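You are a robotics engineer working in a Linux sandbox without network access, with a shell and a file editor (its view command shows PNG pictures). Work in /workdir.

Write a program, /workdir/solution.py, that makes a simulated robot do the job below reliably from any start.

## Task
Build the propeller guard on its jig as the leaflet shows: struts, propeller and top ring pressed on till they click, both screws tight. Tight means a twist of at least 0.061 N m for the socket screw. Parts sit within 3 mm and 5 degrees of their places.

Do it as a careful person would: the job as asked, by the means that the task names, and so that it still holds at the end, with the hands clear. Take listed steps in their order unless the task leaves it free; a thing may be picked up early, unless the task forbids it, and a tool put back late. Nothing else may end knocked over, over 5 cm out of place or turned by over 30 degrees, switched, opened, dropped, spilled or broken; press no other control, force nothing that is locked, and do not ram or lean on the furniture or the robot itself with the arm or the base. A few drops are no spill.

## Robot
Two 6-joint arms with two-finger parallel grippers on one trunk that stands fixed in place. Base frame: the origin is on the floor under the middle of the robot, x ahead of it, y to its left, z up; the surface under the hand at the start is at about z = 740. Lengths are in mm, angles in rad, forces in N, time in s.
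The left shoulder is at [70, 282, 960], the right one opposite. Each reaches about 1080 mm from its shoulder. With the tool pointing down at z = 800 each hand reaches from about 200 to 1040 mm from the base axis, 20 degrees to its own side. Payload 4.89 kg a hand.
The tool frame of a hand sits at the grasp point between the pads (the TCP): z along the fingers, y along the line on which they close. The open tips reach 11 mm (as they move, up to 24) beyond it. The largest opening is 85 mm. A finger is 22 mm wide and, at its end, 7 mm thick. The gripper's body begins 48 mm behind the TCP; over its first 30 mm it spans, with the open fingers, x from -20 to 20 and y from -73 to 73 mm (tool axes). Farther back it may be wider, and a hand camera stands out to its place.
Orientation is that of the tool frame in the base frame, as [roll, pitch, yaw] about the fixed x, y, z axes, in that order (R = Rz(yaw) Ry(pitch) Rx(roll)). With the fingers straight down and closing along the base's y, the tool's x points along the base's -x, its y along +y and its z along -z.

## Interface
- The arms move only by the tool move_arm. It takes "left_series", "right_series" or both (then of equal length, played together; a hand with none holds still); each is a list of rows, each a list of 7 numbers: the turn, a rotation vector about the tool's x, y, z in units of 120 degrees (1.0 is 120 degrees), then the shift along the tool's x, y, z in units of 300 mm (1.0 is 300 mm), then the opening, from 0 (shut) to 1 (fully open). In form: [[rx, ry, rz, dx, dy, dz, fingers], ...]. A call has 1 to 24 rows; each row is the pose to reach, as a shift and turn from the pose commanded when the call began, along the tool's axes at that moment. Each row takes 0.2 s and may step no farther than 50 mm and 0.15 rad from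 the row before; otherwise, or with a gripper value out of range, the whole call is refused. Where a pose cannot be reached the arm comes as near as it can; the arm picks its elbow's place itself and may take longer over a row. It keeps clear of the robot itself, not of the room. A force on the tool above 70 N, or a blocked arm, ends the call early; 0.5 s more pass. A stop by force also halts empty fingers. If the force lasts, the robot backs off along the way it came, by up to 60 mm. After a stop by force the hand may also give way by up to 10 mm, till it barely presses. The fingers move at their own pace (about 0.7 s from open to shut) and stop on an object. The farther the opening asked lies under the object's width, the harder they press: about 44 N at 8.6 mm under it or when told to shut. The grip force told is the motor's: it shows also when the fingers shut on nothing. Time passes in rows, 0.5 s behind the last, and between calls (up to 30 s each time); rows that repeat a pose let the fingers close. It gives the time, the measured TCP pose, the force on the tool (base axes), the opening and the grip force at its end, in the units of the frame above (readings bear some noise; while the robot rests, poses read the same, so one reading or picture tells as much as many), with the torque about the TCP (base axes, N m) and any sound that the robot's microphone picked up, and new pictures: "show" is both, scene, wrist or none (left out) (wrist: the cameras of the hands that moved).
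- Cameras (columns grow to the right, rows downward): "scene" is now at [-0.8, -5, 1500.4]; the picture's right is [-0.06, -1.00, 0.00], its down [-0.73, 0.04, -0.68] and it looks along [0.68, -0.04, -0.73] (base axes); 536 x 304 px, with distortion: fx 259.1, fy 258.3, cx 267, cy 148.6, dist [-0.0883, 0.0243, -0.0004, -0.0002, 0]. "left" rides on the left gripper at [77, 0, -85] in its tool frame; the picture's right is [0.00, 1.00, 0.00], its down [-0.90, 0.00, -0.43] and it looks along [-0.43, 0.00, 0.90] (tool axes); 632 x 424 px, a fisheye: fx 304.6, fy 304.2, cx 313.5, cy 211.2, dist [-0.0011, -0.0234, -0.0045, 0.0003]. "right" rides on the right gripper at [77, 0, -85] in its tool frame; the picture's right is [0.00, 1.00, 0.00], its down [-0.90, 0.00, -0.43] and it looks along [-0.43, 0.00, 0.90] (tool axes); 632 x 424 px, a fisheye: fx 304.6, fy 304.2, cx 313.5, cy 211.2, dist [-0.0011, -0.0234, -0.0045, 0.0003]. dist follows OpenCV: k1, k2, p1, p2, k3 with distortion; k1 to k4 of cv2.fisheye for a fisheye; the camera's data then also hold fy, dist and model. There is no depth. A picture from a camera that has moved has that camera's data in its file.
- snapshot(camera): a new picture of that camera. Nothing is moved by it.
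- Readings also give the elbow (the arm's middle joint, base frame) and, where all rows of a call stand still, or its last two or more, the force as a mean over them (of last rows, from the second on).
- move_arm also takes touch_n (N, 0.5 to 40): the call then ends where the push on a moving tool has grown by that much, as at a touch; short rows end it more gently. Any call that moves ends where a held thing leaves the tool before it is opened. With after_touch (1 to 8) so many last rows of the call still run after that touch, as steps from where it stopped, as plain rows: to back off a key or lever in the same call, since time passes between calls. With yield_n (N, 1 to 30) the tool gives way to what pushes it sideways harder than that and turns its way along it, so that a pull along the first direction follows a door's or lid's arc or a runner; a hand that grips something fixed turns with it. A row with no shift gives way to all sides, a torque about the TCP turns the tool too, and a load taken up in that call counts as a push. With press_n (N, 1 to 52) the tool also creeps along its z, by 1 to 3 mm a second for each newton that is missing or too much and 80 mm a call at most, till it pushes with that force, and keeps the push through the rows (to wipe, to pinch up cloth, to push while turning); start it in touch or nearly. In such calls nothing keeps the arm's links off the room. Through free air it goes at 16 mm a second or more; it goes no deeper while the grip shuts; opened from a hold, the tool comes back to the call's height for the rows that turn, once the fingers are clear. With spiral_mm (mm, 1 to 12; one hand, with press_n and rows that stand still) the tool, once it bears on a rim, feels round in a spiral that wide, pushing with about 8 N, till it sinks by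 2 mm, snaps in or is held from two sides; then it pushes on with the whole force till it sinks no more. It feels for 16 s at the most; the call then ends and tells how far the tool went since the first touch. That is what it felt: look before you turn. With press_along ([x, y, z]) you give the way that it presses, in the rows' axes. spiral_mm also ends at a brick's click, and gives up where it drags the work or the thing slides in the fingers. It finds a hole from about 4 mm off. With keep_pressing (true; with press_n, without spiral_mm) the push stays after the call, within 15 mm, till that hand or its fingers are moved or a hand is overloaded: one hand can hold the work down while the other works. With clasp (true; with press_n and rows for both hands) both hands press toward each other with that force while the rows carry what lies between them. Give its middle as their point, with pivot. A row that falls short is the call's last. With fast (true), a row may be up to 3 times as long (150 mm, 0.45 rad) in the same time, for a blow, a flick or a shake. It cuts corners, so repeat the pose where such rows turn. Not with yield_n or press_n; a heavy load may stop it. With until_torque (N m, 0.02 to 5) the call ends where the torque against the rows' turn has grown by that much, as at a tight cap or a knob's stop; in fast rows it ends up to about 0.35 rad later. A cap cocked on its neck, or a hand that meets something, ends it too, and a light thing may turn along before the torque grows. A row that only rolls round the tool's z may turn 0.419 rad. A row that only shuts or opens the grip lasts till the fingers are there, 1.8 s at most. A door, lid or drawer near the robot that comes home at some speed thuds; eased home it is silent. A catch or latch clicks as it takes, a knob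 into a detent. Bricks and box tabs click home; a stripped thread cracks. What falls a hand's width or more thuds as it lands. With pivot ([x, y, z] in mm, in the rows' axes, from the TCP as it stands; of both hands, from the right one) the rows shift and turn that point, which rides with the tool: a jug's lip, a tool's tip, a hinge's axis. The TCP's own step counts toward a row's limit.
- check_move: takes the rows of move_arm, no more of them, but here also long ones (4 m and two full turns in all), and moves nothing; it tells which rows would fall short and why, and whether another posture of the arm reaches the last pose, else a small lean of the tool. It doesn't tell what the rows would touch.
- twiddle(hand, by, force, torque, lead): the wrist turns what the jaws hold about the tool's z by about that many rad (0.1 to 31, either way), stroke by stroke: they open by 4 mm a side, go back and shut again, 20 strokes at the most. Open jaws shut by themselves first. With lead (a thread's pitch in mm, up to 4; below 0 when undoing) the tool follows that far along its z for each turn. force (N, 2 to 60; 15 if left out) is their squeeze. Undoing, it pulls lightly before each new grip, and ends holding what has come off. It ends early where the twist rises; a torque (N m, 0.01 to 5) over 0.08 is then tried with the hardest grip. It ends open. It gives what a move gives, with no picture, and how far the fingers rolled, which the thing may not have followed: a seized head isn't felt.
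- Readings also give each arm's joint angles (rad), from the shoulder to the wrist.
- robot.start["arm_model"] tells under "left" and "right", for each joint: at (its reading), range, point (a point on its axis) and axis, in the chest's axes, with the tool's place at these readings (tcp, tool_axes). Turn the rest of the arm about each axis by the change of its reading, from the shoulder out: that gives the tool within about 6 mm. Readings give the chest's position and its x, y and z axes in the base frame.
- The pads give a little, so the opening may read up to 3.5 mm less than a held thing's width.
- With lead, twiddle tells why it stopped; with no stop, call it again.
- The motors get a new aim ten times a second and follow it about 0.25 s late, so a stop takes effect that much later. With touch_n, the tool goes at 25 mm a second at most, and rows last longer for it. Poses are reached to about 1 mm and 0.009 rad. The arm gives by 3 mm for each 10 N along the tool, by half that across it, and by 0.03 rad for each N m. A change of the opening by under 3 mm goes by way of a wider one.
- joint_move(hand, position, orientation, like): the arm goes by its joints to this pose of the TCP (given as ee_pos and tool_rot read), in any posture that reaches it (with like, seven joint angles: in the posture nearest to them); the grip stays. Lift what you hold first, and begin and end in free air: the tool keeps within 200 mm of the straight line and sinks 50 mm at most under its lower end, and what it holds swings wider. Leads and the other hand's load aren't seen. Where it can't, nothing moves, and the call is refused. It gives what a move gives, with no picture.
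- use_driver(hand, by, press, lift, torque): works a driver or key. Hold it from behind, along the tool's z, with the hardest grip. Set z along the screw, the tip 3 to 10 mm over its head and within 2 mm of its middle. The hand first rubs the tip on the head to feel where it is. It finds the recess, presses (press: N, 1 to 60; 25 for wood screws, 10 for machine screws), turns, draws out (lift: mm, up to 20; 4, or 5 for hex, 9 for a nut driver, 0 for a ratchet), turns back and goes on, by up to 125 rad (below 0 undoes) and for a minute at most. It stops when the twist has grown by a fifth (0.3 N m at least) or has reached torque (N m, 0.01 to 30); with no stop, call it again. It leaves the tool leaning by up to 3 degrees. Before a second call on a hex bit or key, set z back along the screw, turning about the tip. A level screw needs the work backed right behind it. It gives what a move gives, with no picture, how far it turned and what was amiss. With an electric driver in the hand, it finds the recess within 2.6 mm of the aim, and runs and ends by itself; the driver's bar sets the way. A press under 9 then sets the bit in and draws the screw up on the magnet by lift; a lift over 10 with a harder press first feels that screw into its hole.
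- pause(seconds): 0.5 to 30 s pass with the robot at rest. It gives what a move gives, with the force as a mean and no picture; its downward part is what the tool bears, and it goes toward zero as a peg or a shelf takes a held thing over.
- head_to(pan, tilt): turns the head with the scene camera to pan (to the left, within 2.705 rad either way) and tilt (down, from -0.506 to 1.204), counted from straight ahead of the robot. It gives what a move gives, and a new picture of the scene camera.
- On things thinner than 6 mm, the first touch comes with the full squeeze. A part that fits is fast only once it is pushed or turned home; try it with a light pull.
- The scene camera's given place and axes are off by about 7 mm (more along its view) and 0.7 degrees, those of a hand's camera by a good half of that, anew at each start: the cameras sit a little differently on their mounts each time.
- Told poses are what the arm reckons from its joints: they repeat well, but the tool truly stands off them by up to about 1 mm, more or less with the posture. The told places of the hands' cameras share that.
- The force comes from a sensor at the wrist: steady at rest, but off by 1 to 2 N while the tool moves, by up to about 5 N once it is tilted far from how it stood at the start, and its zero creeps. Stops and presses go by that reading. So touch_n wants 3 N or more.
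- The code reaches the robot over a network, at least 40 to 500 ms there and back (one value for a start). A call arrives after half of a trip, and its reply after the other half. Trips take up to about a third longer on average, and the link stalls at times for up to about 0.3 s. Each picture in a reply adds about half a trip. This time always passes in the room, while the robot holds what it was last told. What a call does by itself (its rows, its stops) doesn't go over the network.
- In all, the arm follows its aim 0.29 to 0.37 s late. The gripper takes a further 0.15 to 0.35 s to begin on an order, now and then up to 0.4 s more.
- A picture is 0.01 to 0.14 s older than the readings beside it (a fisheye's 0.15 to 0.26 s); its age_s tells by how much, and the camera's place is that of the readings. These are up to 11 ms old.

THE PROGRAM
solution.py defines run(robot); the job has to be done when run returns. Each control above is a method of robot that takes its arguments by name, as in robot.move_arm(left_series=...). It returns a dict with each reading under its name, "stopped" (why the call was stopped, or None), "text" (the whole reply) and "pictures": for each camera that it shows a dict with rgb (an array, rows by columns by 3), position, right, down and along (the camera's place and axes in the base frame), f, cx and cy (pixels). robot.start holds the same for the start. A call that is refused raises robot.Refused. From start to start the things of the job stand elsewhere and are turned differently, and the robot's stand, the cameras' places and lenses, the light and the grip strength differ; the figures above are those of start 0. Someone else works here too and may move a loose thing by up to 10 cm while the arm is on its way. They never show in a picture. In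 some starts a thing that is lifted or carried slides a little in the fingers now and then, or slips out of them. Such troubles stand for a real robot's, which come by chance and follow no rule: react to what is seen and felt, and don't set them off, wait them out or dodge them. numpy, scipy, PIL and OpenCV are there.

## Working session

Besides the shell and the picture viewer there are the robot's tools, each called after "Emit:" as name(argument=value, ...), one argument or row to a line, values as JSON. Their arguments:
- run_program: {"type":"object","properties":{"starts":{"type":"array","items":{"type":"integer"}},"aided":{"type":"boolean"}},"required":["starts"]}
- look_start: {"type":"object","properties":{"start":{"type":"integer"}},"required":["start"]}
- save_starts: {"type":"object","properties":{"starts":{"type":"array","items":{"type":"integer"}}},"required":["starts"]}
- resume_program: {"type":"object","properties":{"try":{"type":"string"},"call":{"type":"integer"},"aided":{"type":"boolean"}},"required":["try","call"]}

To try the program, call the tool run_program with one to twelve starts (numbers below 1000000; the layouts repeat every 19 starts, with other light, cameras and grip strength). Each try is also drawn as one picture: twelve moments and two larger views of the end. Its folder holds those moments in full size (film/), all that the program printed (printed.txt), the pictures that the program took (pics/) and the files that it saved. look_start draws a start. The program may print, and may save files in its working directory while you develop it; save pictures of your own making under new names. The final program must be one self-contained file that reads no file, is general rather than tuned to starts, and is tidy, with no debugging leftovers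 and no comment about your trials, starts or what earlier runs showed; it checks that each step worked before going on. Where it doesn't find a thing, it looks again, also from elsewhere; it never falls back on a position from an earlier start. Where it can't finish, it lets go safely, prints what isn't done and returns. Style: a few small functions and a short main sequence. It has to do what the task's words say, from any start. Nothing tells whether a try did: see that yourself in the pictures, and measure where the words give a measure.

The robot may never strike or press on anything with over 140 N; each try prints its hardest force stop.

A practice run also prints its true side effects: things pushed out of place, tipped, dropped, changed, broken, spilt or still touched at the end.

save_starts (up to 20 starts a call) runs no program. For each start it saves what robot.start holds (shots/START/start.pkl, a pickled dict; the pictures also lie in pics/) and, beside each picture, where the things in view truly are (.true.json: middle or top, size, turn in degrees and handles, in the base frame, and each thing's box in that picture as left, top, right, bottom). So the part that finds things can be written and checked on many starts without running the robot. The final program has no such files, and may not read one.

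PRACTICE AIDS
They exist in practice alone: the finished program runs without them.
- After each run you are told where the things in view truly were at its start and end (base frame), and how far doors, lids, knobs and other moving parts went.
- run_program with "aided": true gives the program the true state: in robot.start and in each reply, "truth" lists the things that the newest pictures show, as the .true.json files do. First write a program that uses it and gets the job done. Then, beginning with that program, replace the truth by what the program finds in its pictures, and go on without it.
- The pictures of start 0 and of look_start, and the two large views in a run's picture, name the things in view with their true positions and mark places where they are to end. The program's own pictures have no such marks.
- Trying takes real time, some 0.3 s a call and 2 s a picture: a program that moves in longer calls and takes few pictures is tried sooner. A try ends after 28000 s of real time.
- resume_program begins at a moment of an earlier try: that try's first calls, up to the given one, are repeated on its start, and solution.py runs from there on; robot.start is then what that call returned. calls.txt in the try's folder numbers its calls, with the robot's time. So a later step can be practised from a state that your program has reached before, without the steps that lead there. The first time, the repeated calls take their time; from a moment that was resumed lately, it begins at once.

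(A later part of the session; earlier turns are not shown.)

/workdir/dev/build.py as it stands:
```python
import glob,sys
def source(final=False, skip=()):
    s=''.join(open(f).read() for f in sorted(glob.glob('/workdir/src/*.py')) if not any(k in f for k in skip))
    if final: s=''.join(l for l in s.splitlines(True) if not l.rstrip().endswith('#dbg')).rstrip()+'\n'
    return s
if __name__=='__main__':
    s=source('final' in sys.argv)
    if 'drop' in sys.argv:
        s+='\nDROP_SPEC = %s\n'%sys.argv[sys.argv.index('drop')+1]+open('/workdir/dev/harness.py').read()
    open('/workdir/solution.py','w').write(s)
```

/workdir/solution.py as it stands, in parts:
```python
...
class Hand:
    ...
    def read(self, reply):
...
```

```bash
cd /workdir; cat src/e_hand.py src/f_bench.py
```

```text
# ---------------------------------------------------------------- arms

class Hand:
    """One arm with its gripper and camera. `aim` is the pose last commanded, `pose` the one measured."""

    def __init__(self, robot, name):
        self.robot, self.name, self.side = robot, name, 1 if name == "left" else -1
        self.shoulder = np.array([60.0, 420.0 * self.side, 960.0])
        self.opening, self.sounds, self.parked, self.hold = 85.0, "", False, None
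        self.read(robot.start)
        self.aim, self.tare = self.pose, self.force
        self.mount = inv(self.pose) @ camera_pose(robot.start["pictures"][name])

    def read(self, reply):
        self.reply = reply
        self.pose = shift(*reply[self.name + "_ee_pos"])
        self.pose[:3, :3] = Rotation.from_euler("xyz", reply[self.name + "_tool_rot"]).as_matrix()
        self.force = np.array(reply[self.name + "_wrist_force"])
        self.torque = reply[self.name + "_wrist_torque"][2]
        self.width = reply[self.name + "_gripper_width"]
        self.sounds += "".join(line for line in reply.get("text", "").splitlines() if line.startswith("heard"))

    def posture(self, pose):
        """Heading of the arm, stretch from shoulder to wrist, and twist of the last joint at this pose."""
        wrist = apply(pose, (0, 0, -242)) - self.shoulder
        heading = np.arctan2(wrist[1], wrist[0]) + self.side * np.arcsin(134 / max(norm(wrist[:2]), 135))
        across = np.array([-np.sin(heading), np.cos(heading), 0])
        link = np.cross(across, pose[:3, 2])
        link /= norm(link)
        joint = wrist + 100 * link
        return heading, norm(joint - across * (joint @ across)), np.arctan2(-link @ pose[:3, 1], link @ pose[:3, 0])

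    def reaches(self, pose):
        _, stretch, twist = self.posture(pose)
        return 280 < stretch < 806 and abs(twist) < 2.85

    def within_reach(self, pose):
        """The pose, drawn toward the shoulder as far as needed."""
        back = (self.shoulder - pose[:3, 3]) * (1, 1, 0)
        while self.posture(pose)[1] > 795:
            pose = shift(*back * 5 / norm(back)) @ pose
        return pose

    def upright(self, place, twist=0.0):
        """The pose at this place with the fingers straight down and the last joint at this twist."""
        place = self.within_reach(shift(*place) @ DOWN)
        return place @ spin(twist - self.posture(place)[2])

    def poking(self, point):
        """The pose with the shut fingertips on this point, leaning no more than the reach calls for."""
        across = np.cross(point - self.shoulder, (0, 0, 1))
        facing = shift(*-self.upright(point)[:3, 3]) @ self.upright(point) @ shift(z=-fingertip(0))
        poses = [frame(point, across * lean / norm(across)) @ facing for lean in np.arange(0, 0.6, 0.05)]
        return next((pose for pose in poses if self.reaches(raised(pose, LOW))), poses[-1])

    def coordinates(self, pose):
        """Place, lean and yaw of a pose; the yaw is counted within the range of the last joint."""
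        axis = np.cross((0, 0, -1), pose[:3, 2])
        lean = axis * np.arccos(np.clip(-pose[2, 2], -1, 1)) / max(norm(axis), 1e-9)
        heading, _, twist = self.posture(pose)
        yaw = turn_of(frame(turn=-lean) @ pose @ DOWN)[2]
        return np.r_[pose[:3, 3], lean[:2], yaw + 2 * np.pi * round((heading - twist - yaw) / (2 * np.pi))]

    def path(self, goal, step):
        start, end = self.coordinates(self.aim), self.coordinates(goal)
        way = end - start
        count = int(max(norm(way[:3]) / step, (norm(way[3:5]) + abs(way[5])) / 0.14)) + 1
        return [frame(c[:3], (c[3], c[4], 0)) @ spin(c[5]) @ DOWN for c in np.linspace(start, end, count + 1)[1:]]

    def play(self, poses, show=None, **options):
        """Runs through the poses. True if the touch, push or twist asked for ended the move."""
        self.parked = False
        while poses:
            batch, poses = poses[:22], poses[22:]
            steps = [inv(self.aim) @ pose for pose in batch]
            rows = [[*turn_of(s) * 1.5 / np.pi, *s[:3, 3] / 300, min(self.opening / 85, 1.0)] for s in steps]
            if show and not poses:
                options["show"] = show
            self.read(self.robot.move_arm(**{self.name + "_series": rows}, **options))
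            self.aim, stopped = batch[-1], self.reply["stopped"]
            if stopped: note("stopped:", stopped[:150]) if "as was asked" not in stopped else None  #dbg
            if stopped:
                self.aim = self.pose
                if options.keys() - {"show"} and "left the tool" not in stopped:
                    return True
                raise Trouble(stopped)
        return False

    def go(self, goal, step=45.0, hold=0, **options):
        return self.play(self.path(goal, step) + [goal] * hold, **options)

    def travel(self, goal, height=LOW):
        """Straight up, across at this height or more, and on to a point at LOW or more over the goal."""
        if self.aim[2, 3] < LOW - 1:
            self.go(raised(self.aim, LOW), step=25)
        for pose in (raised(self.aim, height), raised(goal, height)):
            if pose[2, 3] > LOW + 1 and not np.allclose(pose, self.aim, atol=1):
                self.go(self.within_reach(pose))
        self.go(raised(goal, LOW))

    def descend(self, goal):
        if self.go(goal, step=5, touch_n=7):
            raise Trouble("something is in the way")

    def press(self, force, **options):
        """Pushes straight down with this force."""
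        self.play([self.aim] * 8, press_n=force, press_along=list(-self.aim[2, :3]), **options)
        self.aim = shift(z=-GIVE * self.load()) @ self.pose

    def load(self):
        """Upward force on the tool, beyond what it read when last at rest in free air."""
        return self.force[2] - self.tare[2]

    def unload(self):
        if self.load() > 2:
            self.go(shift(z=GIVE * (self.load() - 1)) @ self.aim)

    def grips(self, grasp):
        return self.opening == 0 and -4.5 < self.width - grasp.width < 2.5

    def fingers(self, opening):
        self.opening = opening
        self.play([self.aim] * 5)

    def settle(self, goal, **options):
        """Moves through free air, comes to rest and trims the dead reckoning by the measured pose."""
        self.go(goal, hold=6, **options)
        self.tare, error = self.force, inv(self.aim) @ self.pose
        gain = 1.0 if norm(error[:3, 3]) > 1.5 or norm(turn_of(error)) > 0.015 else 0.3
        self.aim = self.aim @ frame(gain * error[:3, 3], gain * turn_of(error))

    def look(self, goal=None):
        """A picture from this pose in free air, or from where the tool stands."""
        if goal is None:
            self.play([self.aim] * 3, show="wrist")
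        else:
            self.settle(goal, show="wrist")
        log_view(self)  #dbg
        return View(self.reply["pictures"][self.name], self)

    def park(self):
        if not self.parked:
            self.travel(self.upright((470, 570 * self.side, 1050)), HIGH)
            self.parked = True


# ---------------------------------------------------------------- the bench and what lies on it

@dataclass(eq=False)
class Item:
    part: Part
    pose: np.ndarray
    lost: bool = False
    tries: int = 0

    def middle(self):
        return apply(self.pose, self.part.middle)

    def pieces(self):
        return self.part.at(self.pose)

    def rests(self, ways, slack=0.1):
        """Whether it stands or lies on the table in one of these ways."""
        return any(abs(tilt_of(self.pose) - tilt_of(way)) + abs((self.pose - way)[2, 3] - TABLE) / 50 < slack for way in ways)


def find_jig(robot):
    """Rough pose of the lower ring, from the head camera."""
    for pan in (0.0, 0.3, -0.3):
        view = View(robot.head_to(pan=pan, tilt=0.82)["pictures"]["scene"])
        score, poses = next(Area([view], (400, -450), (1000, 450), 4).search(LOWER_RING))
        if score > 0.4:
            return poses[0]
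    raise Trouble("the jig is nowhere to be seen")


def calibrate(hand, rough):
    """Looks at the lower ring from all sides, to find both the ring and the true mount of the hand's camera."""
    hand.travel(hand.upright((*rough[:2, 3], HIGH), -2.7))
    views = [hand.look(hand.within_reach(hand.upright((*rough[:2, 3], TABLE + height), twist) @ shift(y=aside)))
             for twist, height, aside in ((-2.6, 190, 0), (-1.3, 200, 45), (0, 160, -45), (1.3, 170, 45), (2.6, 200, -45))]
    ring = next(Area(views, rough[:2, 3] - 200, rough[:2, 3] + 200, 4).search(LOWER_RING))[1][0]

    def poses(x):
        return ring @ shift(*x[:2]) @ spin(x[2]), [view.tool @ hand.mount @ frame(x[3:6], x[6:]) for view in views]

    x, shares = fit_edges(LOWER_RING, views, poses, np.repeat((10, 0.1, 8, 0.01), (2, 1, 3, 3)), (14, 10, 7, 5, 3, 2))
    note("calibrate", hand.name, poses(x)[0][:3, 3], x[2] * 1000, np.array(shares))  #dbg
    if np.median(shares) < 0.7:
        raise Trouble("the lower ring does not show clearly")
    ring, cameras = poses(x)
    for view, camera in zip(views, cameras):
        view.pose = camera
    hand.mount = hand.mount @ frame(x[3:6], x[6:])
    return ring, views


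def variants(part, pose):
    """The poses that a hint may stand for, each with the doubt in its lean and a bonus for being likely."""
    if Item(part, pose).rests(part.rests, 1e-6):
        return [(pose, part.wobble, 0)]
    poses = [pose, pose @ frame(2 * part.middle, (np.pi, 0, 0))][:1 + (part in (STRUT, SCREW))]
    levels = [level for level in (0, 8) if abs(part.span(pose)[0] - level) < 12]
    return [(pose, 0.15, 0) for pose in poses] + [(part.laid(pose, level), 0.01, 0.1) for pose in poses for level in levels]


def identify(area, part, count, hints):
    """The likeliest of the hinted places of such parts in the area, each with how sure it is."""
    found = []
    for score, pose in ((score, pose) for score, poses in hints if score > 0.25 for pose in poses):
        middle, fits = apply(pose, [part.middle]), []
        views = sorted((view for view in area.views if view.index(view.project(middle))[2][0]),
                       key=lambda view: norm(view.pose[:3, 3] - middle))[:4]
        for (start, wobble, bonus), reaches in product(variants(part, pose) if views else (),
                                                       [(6, 4, 3, 2), (12, 8, 5, 3, 2)][:1 + (score > 0.6)]):
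            pose, share = refine(part, start, views, (3, 3, 30 * wobble, wobble, wobble, 0.1), reaches)
            fits += [(share + bonus, share, pose)] * bool(part.span(pose)[0] > -1.2 - 0.01 * part.radius)
        if fits:
            _, share, pose = max(fits, key=lambda fit: fit[0])
            found.append((score ** 2 * share, Item(part, cradle_outward(pose, area.views) if part is MIDDLE_RING else pose)))
            log_fit("identify", found[-1][1], views, score, share)  #dbg
    found.sort(key=lambda pair: -pair[0])
    return [(sureness, item) for k, (sureness, item) in enumerate(found)
            if all(norm(item.middle() - better.middle()) > 20 for _, better in found[:k])][:count]


def disc(radius):
    return cv2.getStructuringElement(cv2.MORPH_ELLIPSE, (2 * round(radius / CELL) + 1,) * 2)


class Bench:
    """Knows the jig, the parts on it (`built`), the parts about it (`loose`) and how high all else stands."""

    def __init__(self, robot):
        self.robot, self.hands = robot, [Hand(robot, "left"), Hand(robot, "right")]
        self.loose, self.built = [], []

    def use(self, hand):
        for other in self.hands:
            if other is not hand:
                other.park()

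    def get_bearings(self):
        self.use(None)
        self.jig, views = find_jig(self.robot), []
        for hand in self.hands:
            self.use(hand)
            self.jig, seen = calibrate(hand, self.jig)
            views += seen + self.sweep(hand, 0)
        self.built = [Item(LOWER_RING, self.jig)]
        area = self.area(views)
        self.map_heights(area)
        self.take_stock(area)
        key = next(item for item in self.loose if item.part is KEY)
        self.holder = shift(*key.pose[:2, 3], TABLE + 5) @ spin(turn_of(key.pose)[2])

    def sweep(self, hand, aside):
        """Pictures of the hand's own half of the table."""
        self.use(hand)
        spots = np.array([(30, 130), (-150, 110), (-260, 220), (-260, 370), (-130, 460), (30, 430), (0, 280), (150, 220)]) + aside
        poses = [hand.within_reach(shift(*self.jig[:2, 3] + spot * (1, hand.side), HIGH) @ DOWN) for spot in spots]
        hand.travel(poses[0])
        return [hand.look(pose) for pose in poses]

    def area(self, views):
        return Area(views, self.jig[:2, 3] - (290, 620), self.jig[:2, 3] + (340, 620), CELL)

    def known(self, without):
        """The colour and the shape of the jig's wood and of each item."""
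        items = [item for item in self.loose + self.built if item is not without and not item.lost]
        return [(WARM, [apply(self.jig, rod(117, -8, 0))])] + [(item.part.marks[0][0], item.pieces()) for item in items]

    def search_table(self, part, aside):
        """Looks over the whole table for the parts of this kind that are not built in yet."""
        self.loose = [item for item in self.loose if item.part is not part]
        area = self.area([view.without(self.known(None)) for hand in self.hands for view in self.sweep(hand, aside)])
        missing = KIT[part] - sum(item.part is part for item in self.built)
        hints = [*area.search(part, 2 * missing + 3, part.rests),
                 *area.search(part, 2 * missing + 3, part.fallen, self.within(area, self.skyline(None)) > 2)]
        self.loose += [item for sureness, item in identify(area, part, missing + 1, hints) if sureness > 0.05]
        self.loose.append(Item(part, self.jig, lost=True))

    def map_heights(self, area):
        """Heights of all that stands on the table. Wide things, like the leaflet, are taken to lean back."""
        self.grid, self.heights = area.grid, np.full(area.grid.shape[:2], 300, np.float32)
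        self.carve(area.views)
        self.table = np.zeros(self.heights.shape, np.uint8)
        cv2.fillConvexPoly(self.table, cv2.convexHull(cv2.findNonZero(np.uint8(self.heights == 0))), 1)
        self.table = cv2.erode(self.table, disc(30))
        self.heights *= self.table
        solid, ahead = self.heights > 0, self.grid[..., 0]
        depth = ahead - np.maximum.accumulate(np.where(solid, 0, ahead), 0)
        wide = cv2.dilate(cv2.erode(np.uint8(solid), disc(20)), disc(40)) > 0
        self.heights[wide] = np.minimum(self.heights, 5 + 2 * depth)[wide]
        self.heights[norm(self.grid - self.jig[:2, 3], axis=2) < 120] = self.jig[2, 3] - TABLE

    def take_stock(self, area):
        """Finds the loose parts and takes them out of the map of heights."""
        for part, count in KIT.items():
            crowded = cv2.dilate(self.relief(self.loose), disc(8)) > 0
            self.loose += [item for sureness, item in identify(area, part, count + 2, area.search(part, 2 * count + 3))
                           if sureness > 0.08 and not (count > 1 and crowded[tuple(self.cells(item.middle()[None])[0])])][:count]
        for item in self.loose:
            self.clear_under(item)

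    def clear_under(self, item):
        low, high = item.part.span(item.pose)
        under = cv2.dilate(self.relief([item]), disc(3 + 0.12 * high)) > 0
        under &= norm(self.grid - self.jig[:2, 3], axis=2) > 120
        self.heights[under] = np.minimum(self.heights[under], low if low > 3 else 0)

    def carve(self, views):
        """Lowers each cell's height to the level at which some view sees the bare table through it."""
        spots, heights = self.grid.reshape(-1, 2), self.heights.reshape(-1)
        for view, level in product(views, np.r_[0:30:2, 30:120:10, 120:300:30]):
            cells = np.flatnonzero(heights > level)
            row, column, seen = view.index(view.project(np.c_[spots[cells], np.full(len(cells), TABLE + level)]))
            heights[cells[seen & (view.colours[row, column, GREEN] > 0.9)]] = level

    def cells(self, points):
        return np.clip(np.rint((points[:, :2] - self.grid[0, 0]) / CELL), 0, np.array(self.heights.shape) - 1).astype(np.int32)

    def relief(self, items):
        """Heights of these items over the table, cell by cell."""
        heights = np.zeros_like(self.heights)
        for piece in sorted((piece for item in items for piece in item.pieces()), key=lambda piece: piece[:, 2].max()):
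            cv2.fillConvexPoly(heights, cv2.convexHull(self.cells(piece)[:, ::-1].copy()), piece[:, 2].max() - TABLE)
        return heights

    def skyline(self, without):
        return np.maximum(self.heights, self.relief([item for item in self.loose + self.built if item is not without and not item.lost]))

    def inspect(self, hand, item):
        """Takes a close look at the item. If it does not show, or if it fell, looks from more sides and round about."""
        self.use(hand)
        part, spot, views, hand.opening = item.part, item.middle()[:2], [], 85.0
        plain = not item.lost and item.rests(part.rests + part.fallen, 0.3 if part is PROPELLER else 0.1)
        height = LOW + 0.4 * part.radius * (not plain)
        for twists, reach in (((-0.9, 0.9), 20), ((2.4, -2.4), 130)):
            poses = [hand.upright((*spot, height + reach / 5), twist) for twist in twists]
            hand.travel(poses[0], height)
            views += [hand.look(pose) for pose in poses]
            found = (plain or reach > 20) and self.spot(item, views, reach)
            if found:
                item.pose, item.lost = found.pose, False
                self.carve(views)
                if item.rests(part.rests):
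                    self.clear_under(item)
                return True
        self.loose.remove(item)
        note("inspect failed", item.part.name, item.middle())  #dbg
        return False

    def spot(self, item, views, reach):
        """What these views show of the item within this reach of where it is believed to be."""
        log_bench(self, item, views, reach)  #dbg
        part, spot, known = item.part, item.middle()[:2], self.known(item)
        others = [other for other in self.loose + self.built if other is not item and other.part is part and not other.lost]
        area = Area([view.without(known) for view in views], spot - reach - part.radius, spot + reach + part.radius, CELL)
        hints = list(area.search(part, 3, part.fallen if reach == 20 and item.rests(part.fallen) else part.rests))
        if reach > 20:
            fixtures = cv2.dilate(self.heights * (norm(self.grid - self.jig[:2, 3], axis=2) > 120), disc(2))
            hints += area.rummage(part, 4, self.within(area, fixtures), self.within(area, self.skyline(item)))
        for sureness, found in identify(area, part, 3, hints):
            note("   spot", part.name, found.middle(), np.degrees(tilt_of(found.pose)), sureness, len(views))  #dbg
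            if (sureness > SURE and norm(found.middle()[:2] - spot) < 1.2 * reach
                    and all(norm(other.middle() - found.middle()) > 12 for other in others)):
                return found

    def within(self, area, heights):
        return heights[tuple(self.cells(area.grid.reshape(-1, 2)).T)].reshape(area.grid.shape[:2])

    def correction(self, view, clutter=()):
        """The move that takes the jig from where it is believed to be to where this view shows it."""
        anchor = self.built[0 if len(self.built) < 8 else 7]
        others = [piece for item in self.built if item is not anchor for piece in item.pieces()] + list(clutter)
        pose, share = refine(anchor.part, anchor.pose, [view], (0.5, 0.5, 0.1, 0.001, 0.001, 0.005), others=others)
        log_fit("anchor", Item(anchor.part, pose), [view], share, (pose - anchor.pose)[:3, 3], turn_of(pose @ inv(anchor.pose)) * 1000)  #dbg
        return pose @ inv(anchor.pose) if share > 0.4 else np.eye(4)

    def check(self, hold):
        """Makes sure that the item which was just let go is seen to sit on its target."""
        hand, part, hand.opening = hold.hand, hold.part, 85.0
        spot = apply(hold.target, part.middle)[:2]
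        twists = sorted((-0.9, 0.9), key=lambda twist: abs(twist - hand.posture(hand.aim)[2]))
        views = [hand.look(hand.upright((*spot, LOW), twist)) for twist in twists]
        if part is SCREW:
            pose, share = refine(SCREW_HEAD, hold.target, views, (1, 1, 0.3, 0.01, 0.01, 0.01))
        else:
            pose, share = refine(part, hold.target, views, (2, 2, 2, 0.03, 0.03, 0.05))
        error = inv(hold.target) @ pose
        log_fit("shows", Item(part, pose), views, share, (pose - hold.target)[:3, 3], turn_of(error) * 1000)  #dbg
        if share < 0.3 or norm(error[:3, 3]) > 2.8:
            self.loose.append(Item(part, pose, lost=True))
            raise Trouble(f"the {part.name} does not sit right")
```

```bash
cd /workdir; cat src/g_plan.py src/y_debug.py src/z_main.py
```

```text
# ---------------------------------------------------------------- choosing a grasp

def hand_points(grasp):
    """Points that fill the gripper, its camera and the wrist, in the tool frame."""
    boxes = hand_boxes(grasp.width, grasp.opening) + [box(60, 98, -22, 22, -122, -78), box(-55, -20, -25, 25, -127, -80),
                                                      box(20, 60, -22, 22, -122, -90), box(-30, 30, -37, 37, -160, -90)]
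    lattices = [[np.linspace(a, b, int((b - a) / pitch) + 2) for a, b in zip(corners.min(0), corners.max(0))]
                for corners in boxes for pitch in [4 if corners[:, 2].max() > -10 else 9]]
    return np.concatenate([np.stack(np.meshgrid(*axes), 3).reshape(-1, 3) for axes in lattices])


@dataclass
class Plan:
    """The item, counted as turned by `turn` about its axis, is taken with the tool at `pick` and brought to `target`."""
    cost: float
    hand: Hand
    grasp: Grasp
    turn: float
    pick: np.ndarray
    target: np.ndarray = None


class Planner:
    """Weighs the ways to move an item by the room that they leave and by the strain on the arm."""

    def __init__(self, bench, item, coming=()):
        self.bench, self.item, self.skyline = bench, item, np.maximum(bench.skyline(item), bench.relief(coming))
        self.margins = [(cost, TABLE + 1 + cv2.dilate(self.skyline + (self.skyline > 0) * np.float32(margin / 3), disc(margin)))
                        for cost, margin in ((0, 10), (1, 6), (2.5, 4), (5, 2))]

    def cost(self, hand, tool, points):
        lean, (_, stretch, twist) = tilt_of(tool @ DOWN), hand.posture(raised(tool, LOW))
        if lean > 0.95 or not (hand.reaches(tool) and hand.reaches(raised(tool, LOW))):
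            return np.inf
        points = apply(tool, points)
        cells = tuple(self.bench.cells(points).T)
        room = next((cost for cost, heights in self.margins if (points[:, 2] > heights[cells]).all()), np.inf)
        return room + 3 * lean + max(stretch - 770, 0) / 15 + 0.05 * twist ** 2

    def ways(self, hand, grasp, pose):
        """The possible ways to hold the part at this pose, as (cost, turn about its axis, twist of the wrist)."""
        points, turns = hand_points(grasp), np.arange(self.item.part.turns) * 2 * np.pi / self.item.part.turns
        tools = [pose @ spin(turn) @ grasp.tool for turn in turns]
        costs = [self.cost(hand, tool, points) for tool in tools]
        return [(cost, turn, hand.posture(tool)[2]) for cost, turn, tool in zip(costs, turns, tools) if cost < np.inf]

    def direct(self, target, pose=None):
        """The best plan that brings the item straight to the target, from its own pose or this one, if there is any."""
        plans, pose = [], self.item.pose if pose is None else pose
        for hand, grasp in product(self.bench.hands, self.item.part.grasps):
            picks = self.ways(hand, grasp, pose) if grasp.exact else []
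            places = self.ways(hand, grasp, shift(z=self.item.part.drop - 1) @ target) if picks else []
            if places:
                cost, start, end = min((a + b + 0.15 * abs(first - last), start, end)
                                       for (a, start, first), (b, end, last) in product(picks, places))
                plans.append(Plan(cost + grasp.cost + hand.parked, hand, grasp, start, pose @ spin(start) @ grasp.tool,
                                  target @ spin(end)))
        return min(plans, key=lambda plan: plan.cost, default=None)

    def resting_place(self, hold, target):
        """A level pose for the held item on a free spot of the table, turned so that it can go on to the target."""
        bench, hand, part, jig = self.bench, hold.hand, self.item.part, self.bench.jig[:2, 3]
        level = part.laid(hand.aim @ inv(hold.grasp.tool)) @ hold.grasp.tool @ hold.inside
        level = shift(*-apply(level, part.middle)[:2], -part.span(level)[0]) @ level
        free = (self.skyline == 0) & (bench.table > 0) & (norm(bench.grid - jig, axis=2) > 160)
        room = cv2.distanceTransform(np.uint8(free), cv2.DIST_L2, 5)[::10, ::10].ravel() * CELL
        spots = bench.grid[::10, ::10].reshape(-1, 2)
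        costs = norm(spots - jig - (-60, 200 * hand.side), axis=1) + 10 * np.maximum(max(part.radius + 20, 55) - room, 0)
        places = [[shift(*spot) @ spin(yaw) @ level for yaw in np.arange(0, 6.2, np.pi / 4)] for spot in spots[np.argsort(costs)[:150]]]
        places = [place for turned in places for place in turned if hand.reaches(raised(place @ inv(hold.inside), LOW))]
        if not places:
            raise Trouble(f"there is no free place for the {part.name}")
        plans = [target is not None and self.direct(target, place) for place in places[:16]]
        return places[np.argmin([plan.cost + 0.1 * k if plan else np.inf for k, plan in enumerate(plans)])]

    def aside(self):
        """The best plan that merely moves the item to a free place, where it can be taken anew."""
        part, middle, pose = self.item.part, self.item.middle(), self.item.pose
        if part is PROPELLER:  # its round hub can be taken from straight above even where it lies aslant
            pose = frame(middle, np.cross(pose[:3, 2], (0, 0, 1))) @ shift(*-middle) @ pose
        plans = [Plan(cost + grasp.cost + hand.parked, hand, grasp, turn, pose @ spin(turn) @ grasp.tool)
                 for hand, grasp in product(self.bench.hands, part.grasps) for cost, turn, _ in self.ways(hand, grasp, pose)]
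        return min(plans, key=lambda plan: plan.cost, default=None)


import pickle, time  #dbg
np.set_printoptions(precision=2, suppress=True, linewidth=200)  #dbg
LOG, TAG = [], [""]  #dbg
def note(*a):  #dbg
    with open("notes.txt", "a") as f: print("[%d]" % len(LOG), *[np.round(x, 2) if isinstance(x, (float, np.floating)) else x for x in a], file=f)  #dbg
def log_view(hand):  #dbg
    d = dict(hand.reply["pictures"][hand.name], pose=hand.pose, mount=hand.mount, side=hand.name, width=hand.width, tag=TAG[0], truth=hand.reply.get("truth"), time=hand.reply["time"], joints=hand.reply[hand.name + "_joint angles"])  #dbg
    LOG.append(1)  #dbg
    with open("log.pkl", "ab") as f: pickle.dump(d, f)  #dbg
def log_fit(what, item, views, *a):  #dbg
    if what != "identify": note(what, item.part.name, item.middle().round(1), *a)  #dbg
    with open("fits.pkl", "ab") as f: pickle.dump((what, item.part.name, item.pose, [getattr(v, "number", None) for v in views], a), f)  #dbg
def log_bench(b, item, views, reach):  #dbg
    pack = lambda i: (i.part.name, i.pose, i.lost, i is item)  #dbg
    d = dict(jig=b.jig, heights=b.heights.astype(np.float16), table=b.table, grid0=b.grid[0, 0], loose=[pack(i) for i in b.loose], built=[pack(i) for i in b.built], views=[v.number for v in views], reach=reach)  #dbg
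    if reach > 20 or not item.rests(item.part.rests):  #dbg
        with open("bench.pkl", "ab") as f: pickle.dump(d, f)  #dbg


# ---------------------------------------------------------------- the job

STRUT_PLACES = [shift(x, y, 3.5) for x, y in sorted(HOLES.tolist(), key=lambda hole: hole[1])]
SCREW_PLACES = [shift(29, 0, 56.5), shift(-29, 0, 56.5)]
STEPS = ([(STRUT, place) for place in STRUT_PLACES]
         + [(MIDDLE_RING, shift(z=42.5)), (TUBE, frame((0, -66, 56.5), (np.pi / 2, 0, 0))), (CLAMP, shift(z=57.5))]
         + [(SCREW, place) for place in SCREW_PLACES]
         + [(PROPELLER, frame((0, 0, 91.5), (0, 0, np.pi / 2))), (TOP_RING, shift(z=104.5))])


def run(robot):
    bench = Bench(robot)
    fittings = [(f"fit the {part.name}", fit, part, place) for part, place in STEPS]
    tasks = [("find the parts", Bench.get_bearings), ("make room", make_room), *fittings[:-2],
             *[("tighten the screw", tighten, place) for place in SCREW_PLACES], ("put the key back", return_key),
             *fittings[-2:], ("press the top ring on", press_top_ring)]
    try:
        while tasks:
            persist(bench, *tasks[0][1:])
            tasks.pop(0)
    except Hopeless as reason:
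        print(f"Giving up, as {reason}. Not done:", ", ".join(task[0] for task in tasks))
        recover(bench)
    bench.use(None)
```

```bash
cd /workdir; cat src/h_work.py
```

```text
# ---------------------------------------------------------------- taking and placing

class Hold:
    """An item that a hand takes and carries. `inside` is its pose in the tool frame."""

    def __init__(self, bench, item, plan):
        self.bench, self.item, self.part, self.hand, self.grasp = bench, item, item.part, plan.hand, plan.grasp
        item.pose = item.pose @ spin(plan.turn)
        self.inside = self.as_taken = inv(plan.pick) @ item.pose
        self.target = plan.target

    def take(self):
        hand, item = self.hand, self.item
        tool = item.pose @ inv(self.inside)
        over = apply(item.pose, self.part.corners)[:, 2].max() - apply(tool, hand_points(self.grasp))[:, 2].min() + 12
        hand.opening = self.grasp.opening
        hand.travel(tool, TABLE + self.part.span(item.pose)[1] + 40)
        hand.descend(shift(z=over) @ tool)
        view = hand.look(shift(z=over) @ tool)
        pose, share = refine(self.part, item.pose, [view], (1, 1, 0.3, 0.004, 0.004, 0.02))
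        log_fit("take", Item(self.part, pose), [view], share, (pose - item.pose)[:3, 3])  #dbg
        if share < 0.3:
            raise Trouble(f"the {self.part.name} is not where it was")
        item.pose = self.origin = pose
        hand.descend(pose @ inv(self.inside))
        hand.settle(hand.aim)
        hand.fingers(0)
        note("grip", self.part.name, hand.width, hand.force, (inv(hand.aim) @ hand.pose)[:3, 3])  #dbg
        if not hand.grips(self.grasp):
            self.grasp.cost += 1
            raise Trouble(f"the fingers missed the {self.part.name}")
        self.bench.loose.remove(item)
        hand.hold, hand.sounds = self, ""
        hand.go(shift(z=20) @ hand.aim, step=8)

    def carry(self, target):
        """Brings the part over the target, clear of all that stands there."""
        tool, corners = target @ inv(self.inside), self.part.corners
        hang = max(pose[2, 3] - apply(pose @ self.inside, corners)[:, 2].min() for pose in (tool, self.hand.aim))
        below = self.bench.skyline(None)[cv2.dilate(self.bench.relief([Item(self.part, target)]), disc(6)) > 0].max()
        self.hover = max(TABLE + below + 12 - apply(target, corners)[:, 2].min(), 15)
        self.hand.travel(shift(z=self.hover) @ tool, CLEAR + hang)
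        self.hand.go(shift(z=self.hover) @ tool, step=5, touch_n=4)

    def measure(self, *views, swing=0.002):
        """Finds how the part sits between the fingers; it may have slid down or swung round."""
        part, tool = self.part, views[0].tool
        if not self.hand.grips(self.grasp):
            raise Trouble(f"the {part.name} has slipped out")
        if part is SCREW:  # it mirrors its surroundings and shows no outline between the fingers
            return
        start, pivot = tool @ self.as_taken, tool @ shift(*apply(self.as_taken, self.grasp.point))
        longest = min(fingertip(self.grasp.width) - apply(self.as_taken, part.corners)[:, 2].min(), 34)
        firm = (0.2, 0.4, 0.6, max(swing / 3, 0.002), swing, part.loose_turn)
        fits = [refine(part, shift(z=-slide) @ start, views, firm, pivot=pivot) for slide in np.arange(0, longest, 2.5)]
        pose, share = max(fits, key=lambda fit: fit[1] + 0.1 * (fit is fits[0]))
        swung, better = refine(part, pose, views, (1, 0.5, 3, 0.02, 0.1, 0.1), (14, 9, 6, 4, 3, 2), pivot)
        if better > share + 0.3 and part not in (STRUT, KEY):
            pose, share = swung, better
        change = inv(pivot) @ pose @ inv(start) @ pivot  #dbg
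        log_fit("held", Item(part, pose), views, share, fits[0][1], better, change[:3, 3], turn_of(change) * 1000)  #dbg
        if share > 0.3:
            self.inside = inv(tool) @ pose

    def gauge(self):
        """Measures how the part leans between the fingers, against the plain table where it was taken."""
        hand, place = self.hand, (*self.origin[:2, 3], HIGH)
        hand.travel(hand.upright(place, 0.8), HIGH)
        first, second = (hand.look(hand.upright(place, twist)) for twist in (0.8, -0.8))
        second.pose = first.pose
        self.measure(first, second, swing=0.03)
        self.as_taken = self.inside

    def aim(self, target):
        """Looks at the part and at what it goes onto. Gives the tool pose that puts the part on the target."""
        view = self.hand.look(shift(z=self.hover) @ target @ inv(self.inside))
        self.measure(view)
        return self.bench.correction(view, self.part.at(view.tool @ self.inside)) @ target @ inv(self.inside)

    def slid(self):
        return (self.inside @ self.grasp.tool)[2, 3]

    def gap(self, target):
        return (self.hand.pose @ self.inside - target)[2, 3]

    def clicked(self):
        return "snap" in self.hand.sounds

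    def seat(self):
        """Feels the part down into its place, and presses it on if it has to click."""
        hand, part = self.hand, self.part
        self.carry(self.target)
        for miss in MISSES[:5]:
            tool = shift(*miss) @ self.aim(self.target)
            if not self.clicked():
                hand.settle(shift(z=hand.aim[2, 3] - tool[2, 3]) @ tool)
                touched = hand.go(shift(z=-3 - self.slid()) @ tool, step=3, hold=2, touch_n=4)
                note("touch", part.name, touched, self.gap(self.target), hand.force, hand.sounds)  #dbg
            if not self.clicked() if part.clicks else part is SCREW and self.gap(self.target) > part.drop:
                hand.press(16 if part.clicks else 5, spiral_mm=2.5)
                note("pressed", self.gap(self.target), hand.force, hand.sounds, hand.reply["stopped"])  #dbg
            if not part.clicks and self.gap(self.target) > part.drop:
                self.measure(hand.look())
            if self.clicked() if part.clicks else self.gap(self.target) <= part.drop:
                return self.release()
            hand.go(shift(z=self.hover) @ tool, step=5)
        raise Trouble(f"the {part.name} does not go in")

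    def put_down(self, target):
        self.carry(target)
        self.hand.go(shift(z=-25) @ target @ inv(self.inside), step=2, touch_n=3)
        self.release()
        self.bench.loose.append(self.item)

    def release(self):
        hand = self.hand
        self.item.pose, hand.hold = hand.pose @ self.inside, None
        hand.unload()
        hand.fingers(self.grasp.opening)
        hand.go(shift(z=20) @ hand.aim, step=8)
        hand.travel(hand.aim)


def recover(bench):
    """After a mishap: puts down what a hand still holds, notes where a lost part fell, and lifts the hands."""
    for hand in bench.hands:
        hold = hand.hold
        try:
            if hold and hand.grips(hold.grasp):
                usual = Item(hold.part, hold.origin).rests(hold.part.rests)
                hold.put_down(hold.origin if usual else Planner(bench, hold.item).resting_place(hold, hold.target))
        except Trouble as trouble:
            print("While putting down:", trouble)
        if hand.hold:
            bench.loose.append(Item(hold.part, hand.pose @ hold.inside, lost=True))
        if not hand.parked:
            hand.hold = None
            hand.fingers(min(hand.width + 12, 85))
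            hand.travel(hand.aim)


def sightings(bench, part, target):
    """The loose parts of this kind, one by one and freshly looked at; when none is left, it searches the table."""
    for aside in (0, 30, None):
        items = [item for item in bench.loose if item.part is part]
        for item in sorted(items, key=lambda item: (item.tries, not item.lost, item.rests(part.rests), item.middle()[1])):
            item.tries += 1
            planner = Planner(bench, item)
            plan = not item.lost and (planner.direct(target) or planner.aside())
            hand = plan.hand if plan else min(bench.hands, key=lambda hand: norm(hand.shoulder - item.middle()) + 150 * hand.parked)
            if bench.inspect(hand, item):
                yield item
        if aside is not None:
            bench.search_table(part, aside)


def take(bench, item, plan):
    note("plan", item.part.name, plan.hand.name, plan.cost, plan.grasp.point, plan.grasp.lean, np.degrees(tilt_of(plan.pick @ DOWN)), "aside" if plan.target is None else np.degrees(tilt_of(plan.target @ plan.grasp.tool @ DOWN)))  #dbg
    bench.use(plan.hand)
    hold = Hold(bench, item, plan)
    hold.take()
    return hold


def move_aside(bench, item, target):
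    """Lays the item on a free spot, if there is room to take it, and looks at it there."""
    plan = Planner(bench, item).aside()
    if plan:
        hold = take(bench, item, plan)
        hold.put_down(Planner(bench, item).resting_place(hold, target))
    note("no room", item.part.name) if not plan else None  #dbg
    return plan and bench.inspect(plan.hand, item)


def fetch(bench, part, target):
    """Takes a part in such a way that it can go to the target; if need be, by way of a free place."""
    for item in sightings(bench, part, target):
        for _ in range(3):
            plan = Planner(bench, item).direct(target)
            if plan:
                return take(bench, item, plan)
            if not move_aside(bench, item, target):
                break
    raise Hopeless(f"no {part.name} can be found and taken")


def persist(bench, step, *arguments):
    """Does a step, and does it anew after a mishap."""
    for _ in range(5):
        try:
            return step(bench, *arguments)
        except (Trouble, bench.robot.Refused) as trouble:
            print("Trying again:", trouble)
            note("TROUBLE", trouble)  #dbg
            recover(bench)
    raise Hopeless("too many mishaps")


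def fit(bench, part, place):
    """Puts one part in its place on the jig and checks, by its click or by sight, that it sits there."""
    hold = fetch(bench, part, bench.jig @ place)
    try:
        hold.seat()
    except Trouble:
        if not hold.clicked():
            raise
        hold.release()
    if not hold.clicked():
        bench.check(hold)
    bench.built.append(Item(part, hold.target))
    if sum(item.part is part for item in bench.built) == KIT[part]:
        bench.loose = [item for item in bench.loose if item.part is not part]


def make_room(bench):
    """Moves the parts aside that could hardly be taken any more once those before them are built in."""
    for item in [item for item in bench.loose if item.part is not KEY and norm(item.middle() - bench.jig[:3, 3]) < 260]:
        earlier = list(takewhile(lambda step: step[0] is not item.part, STEPS))
        now = Planner(bench, item).aside()
        later = Planner(bench, item, [Item(part, bench.jig @ place) for part, place in earlier]).aside()
        if now and (not later or later.cost > now.cost + 3) and bench.inspect(now.hand, item):
            move_aside(bench, item, bench.jig @ STEPS[len(earlier)][1])


# ---------------------------------------------------------------- the key and the top ring

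def hold_key(bench):
    hold = next((hand.hold for hand in bench.hands if hand.hold), None)
    if hold is None:
        hold = fetch(bench, KEY, bench.holder)
        hold.gauge()
    return hold


def return_key(bench):
    hold = hold_key(bench)
    hold.seat()
    bench.check(hold)
    bench.loose.append(Item(KEY, hold.target))


def draw_out(hand, idle):
    """Takes the twist off the key and lifts it out of the screw's head, with a wiggle so that it does not stick."""
    start = hand.aim @ spin(-0.1)
    for miss in MISSES[1:6] / 2:
        wiggle = [shift(*miss[:2], 1.5 * k) @ start @ spin(0.05 * (-1) ** k) for k in range(8)]
        hand.play([start] + wiggle + [shift(z=12) @ start] * 3)
        note("   out", hand.force - hand.tare, hand.torque - idle)  #dbg
        if hand.load() > -1.8:
            return
        hand.go(start, step=3)
        start = start @ spin(np.clip(idle - hand.torque, -0.08, 0.08))
    hand.hold = None
    raise Hopeless("the key sticks in the screw")


def turn_key(hold, key, start, end, **options):
    """Turns the key about its shaft under a light push. The angles count from the pose `key`."""
    key = shift(z=(hold.hand.aim @ hold.inside - key)[2, 3]) @ key
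    angles = np.r_[np.linspace(start, end, int((end - start) / 0.14) + 2)[1:], end, end]
    return hold.hand.play([key @ spin(-angle) @ inv(hold.inside) for angle in angles], press_n=4, **options)


def stroke(hold, head):
    """Sets the key on the head and turns it by five sixths. Gives whether it sank in and the lasting twist it met."""
    hand = hold.hand
    key = head @ spin(hand.posture(head @ inv(hold.inside))[2] + STROKE / 2)
    if norm((hand.aim @ hold.inside - head)[:2, 3]) > 10:
        hold.carry(key)
    hold.hover = 10
    key = hold.aim(key) @ hold.inside
    hand.settle(shift(z=hold.hover) @ key @ inv(hold.inside))
    idle, angle, twist = hand.torque, 0.0, 0.0
    on_head = hand.go(shift(z=-9) @ key @ inv(hold.inside), step=2, hold=2, touch_n=3)
    touch = -hold.gap(head)
    while on_head and twist < TIGHT and angle < STROKE and turn_key(hold, key, angle, STROKE, until_torque=0.1):
        angle = hand.posture(hand.aim)[2] + STROKE / 2 + 0.12
        turn_key(hold, key, angle - 0.12, angle)
        twist = hand.torque - idle
        note("   confirm", angle, twist, hold.gap(head))  #dbg
    hand.aim[2, 3] = hand.pose[2, 3] - GIVE * hand.load()
    depth = -hold.gap(head)
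    note("  stroke touch", touch, "end", depth, "twist", hand.torque - idle, "F", hand.force - hand.tare, "q6", hand.posture(hand.pose)[2], "slid", hold.slid(), hand.sounds)  #dbg
    draw_out(hand, idle)
    return touch < 6.5 and depth > min(touch + 1.5, 5), twist


def tighten(bench, place):
    """Turns one screw till it is tight. Where the key does not sink into the head, it tries beside that spot."""
    head, offsets, misses = bench.jig @ place @ shift(z=21), np.r_[MISSES[1:6], MISSES[1:]], 0
    for _ in range(26):
        hold = hold_key(bench)
        if hold.grasp.lean or hold.slid() > 9:
            return_key(bench)
            continue
        sank, twist = stroke(hold, shift(*offsets[misses % len(offsets)]) @ head)
        if twist > TIGHT:
            return
        misses += not sank
        if not sank and misses % 5 == 0:
            hold.gauge()
    raise Trouble("a screw does not get tight")


def press_top_ring(bench):
    """Presses the caps down with shut fingers, crosswise, till the ring clicks."""
    hand = min(bench.hands, key=lambda hand: hand.parked)
    for force, hole in product((20, 28), HOLES[[0, 3, 1, 4, 2, 5]]):
        if "snap" in hand.sounds:
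            return
        hand.opening = 0.0
        tool = hand.poking(apply(bench.built[-1].pose, (*hole, 13)))
        hand.travel(tool)
        hand.settle(shift(z=12) @ tool)
        hand.go(shift(z=-4) @ tool, step=3, touch_n=4)
        first = (hand.pose - tool)[2, 3]  #dbg
        hand.press(force)
        note("cap", hole, first, (hand.pose - tool)[2, 3], hand.force, hand.sounds)  #dbg
        hand.travel(hand.aim)
    raise Trouble("the top ring does not click")
```

```bash
cd /workdir/dev; python build.py final; cd ..; python -m pyflakes solution.py 2>/dev/null; python -c "import ast;ast.parse(open('solution.py').read())"; grep -n "note(\|log_" solution.py; wc -l solution.py
```

```text
1368 solution.py
```

Emit:
run_program(
  starts=[1008,1015],
)

```text
start 1008: the program ran to its end; ended at 1592 s after 608 calls; force stops 0; side effects: none; picture: runs/032_start1008/film.png
truly, at the start (base frame, mm): spoked middle ring middle [719.0, 375.0, 751.0], turned 72.0 degrees; carbon arm tube middle [537.0, 70.0, 760.0], turned -90.0 degrees; motor clamp middle [532.0, -90.0, 761.0], turned 148.0 degrees; guard strut middle [543.0, 458.0, 802.0], turned -90.0 degrees; guard strut middle [543.0, 412.0, 802.0], turned -90.0 degrees; guard strut middle [543.0, 367.0, 802.0], turned -90.0 degrees; guard strut middle [543.0, 322.0, 802.0], turned -90.0 degrees; guard strut middle [543.0, 277.0, 802.0], turned -90.0 degrees; guard strut middle [543.0, 232.0, 802.0], turned -90.0 degrees; socket screw middle [878.0, 228.0, 750.0], turned 98.0 degrees; socket screw middle [756.0, 183.0, 750.0], turned 48.0 degrees; white propeller middle [576.0, -294.0, 748.0], turned 74.0 degrees; top guard ring middle [708.0, -313.0, 747.0], turned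 -116.0 degrees; red hex key middle [835.0, -122.0, 797.0], turned -90.0 degrees; lower guard ring middle [713.0, 50.0, 754.0], turned -90.0 degrees
truly, at the end (base frame, mm): spoked middle ring middle [713.0, 51.0, 802.0], turned -90.0 degrees; carbon arm tube middle [713.0, -16.0, 805.0], turned -90.0 degrees; motor clamp middle [713.0, 50.0, 827.0], turned 90.0 degrees; guard strut middle [662.0, 138.0, 807.0], turned -130.0 degrees; guard strut middle [764.0, 138.0, 807.0], turned -120.0 degrees; guard strut middle [612.0, 50.0, 807.0], turned -132.0 degrees; guard strut middle [814.0, 50.0, 807.0], turned -122.0 degrees; guard strut middle [662.0, -37.0, 807.0], turned -123.0 degrees; guard strut middle [763.0, -37.0, 807.0], turned -110.0 degrees; socket screw middle [684.0, 51.0, 812.0], turned 71.0 degrees; socket screw middle [742.0, 51.0, 812.0], turned -34.0 degrees; white propeller middle [713.0, 50.0, 848.0], turned 90.0 degrees; top guard ring middle [713.0, 50.0, 859.0], turned -90.0 degrees
Trying again: stopped in row 14 (right hand): the held thing left the tool; the commanded pose is now the measured one

start 1015: the program ran to its end; ended at 1603 s after 616 calls; force stops 0; side effects: none; picture: runs/032_start1015/film.png
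truly, at the start (base frame, mm): spoked middle ring middle [785.0, 368.0, 751.0], turned 104.0 degrees; carbon arm tube middle [662.0, -171.0, 750.0], turned -176.0 degrees; motor clamp middle [549.0, -265.0, 761.0], turned -8.0 degrees; guard strut middle [593.0, 408.0, 802.0], turned -90.0 degrees; guard strut middle [593.0, 362.0, 802.0], turned -90.0 degrees; guard strut middle [593.0, 317.0, 802.0], turned -90.0 degrees; guard strut middle [593.0, 272.0, 802.0], turned -90.0 degrees; guard strut middle [593.0, 227.0, 802.0], turned -90.0 degrees; guard strut middle [593.0, 182.0, 802.0], turned -90.0 degrees; socket screw middle [770.0, 209.0, 750.0], turned 164.0 degrees; socket screw middle [771.0, -157.0, 750.0], turned -108.0 degrees; white propeller middle [804.0, -335.0, 749.0], turned -41.0 degrees; top guard ring middle [723.0, -313.0, 747.0], turned -90.0 degrees; lower guard ring middle [763.0, 0.0, 754.0], turned -90.0 degrees; red hex key middle [885.0, -172.0, 797.0], turned -90.0 degrees
truly, at the end (base frame, mm): spoked middle ring middle [763.0, 1.0, 802.0], turned -90.0 degrees; carbon arm tube middle [763.0, -66.0, 805.0], turned -90.0 degrees; motor clamp middle [764.0, 0.0, 827.0], turned 90.0 degrees; guard strut middle [713.0, 88.0, 807.0], turned -122.0 degrees; guard strut middle [814.0, 88.0, 807.0], turned -125.0 degrees; guard strut middle [662.0, 0.0, 807.0], turned -119.0 degrees; guard strut middle [864.0, 0.0, 807.0], turned -122.0 degrees; guard strut middle [713.0, -87.0, 807.0], turned -120.0 degrees; guard strut middle [814.0, -87.0, 807.0], turned -117.0 degrees; socket screw middle [734.0, 1.0, 812.0], turned 126.0 degrees; socket screw middle [792.0, 1.0, 812.0], turned -131.0 degrees; white propeller middle [764.0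, 0.0, 848.0], turned 90.0 degrees; top guard ring middle [763.0, 0.0, 859.0], turned -90.0 degrees
Trying again: the hex key does not sit right
```

```bash
cd /workdir; cp solution.py dev/fallback_032.py; cat runs/032_start1015/printed.txt; tail -5 runs/032_start1015/calls.txt | cut -c1-250
```

```text
Trying again: the hex key does not sit right
612 1595.7 s move_arm
613 1596.7 s move_arm
614 1598.1 s move_arm
615 1602.3 s move_arm
616 1603.3 s move_arm
```

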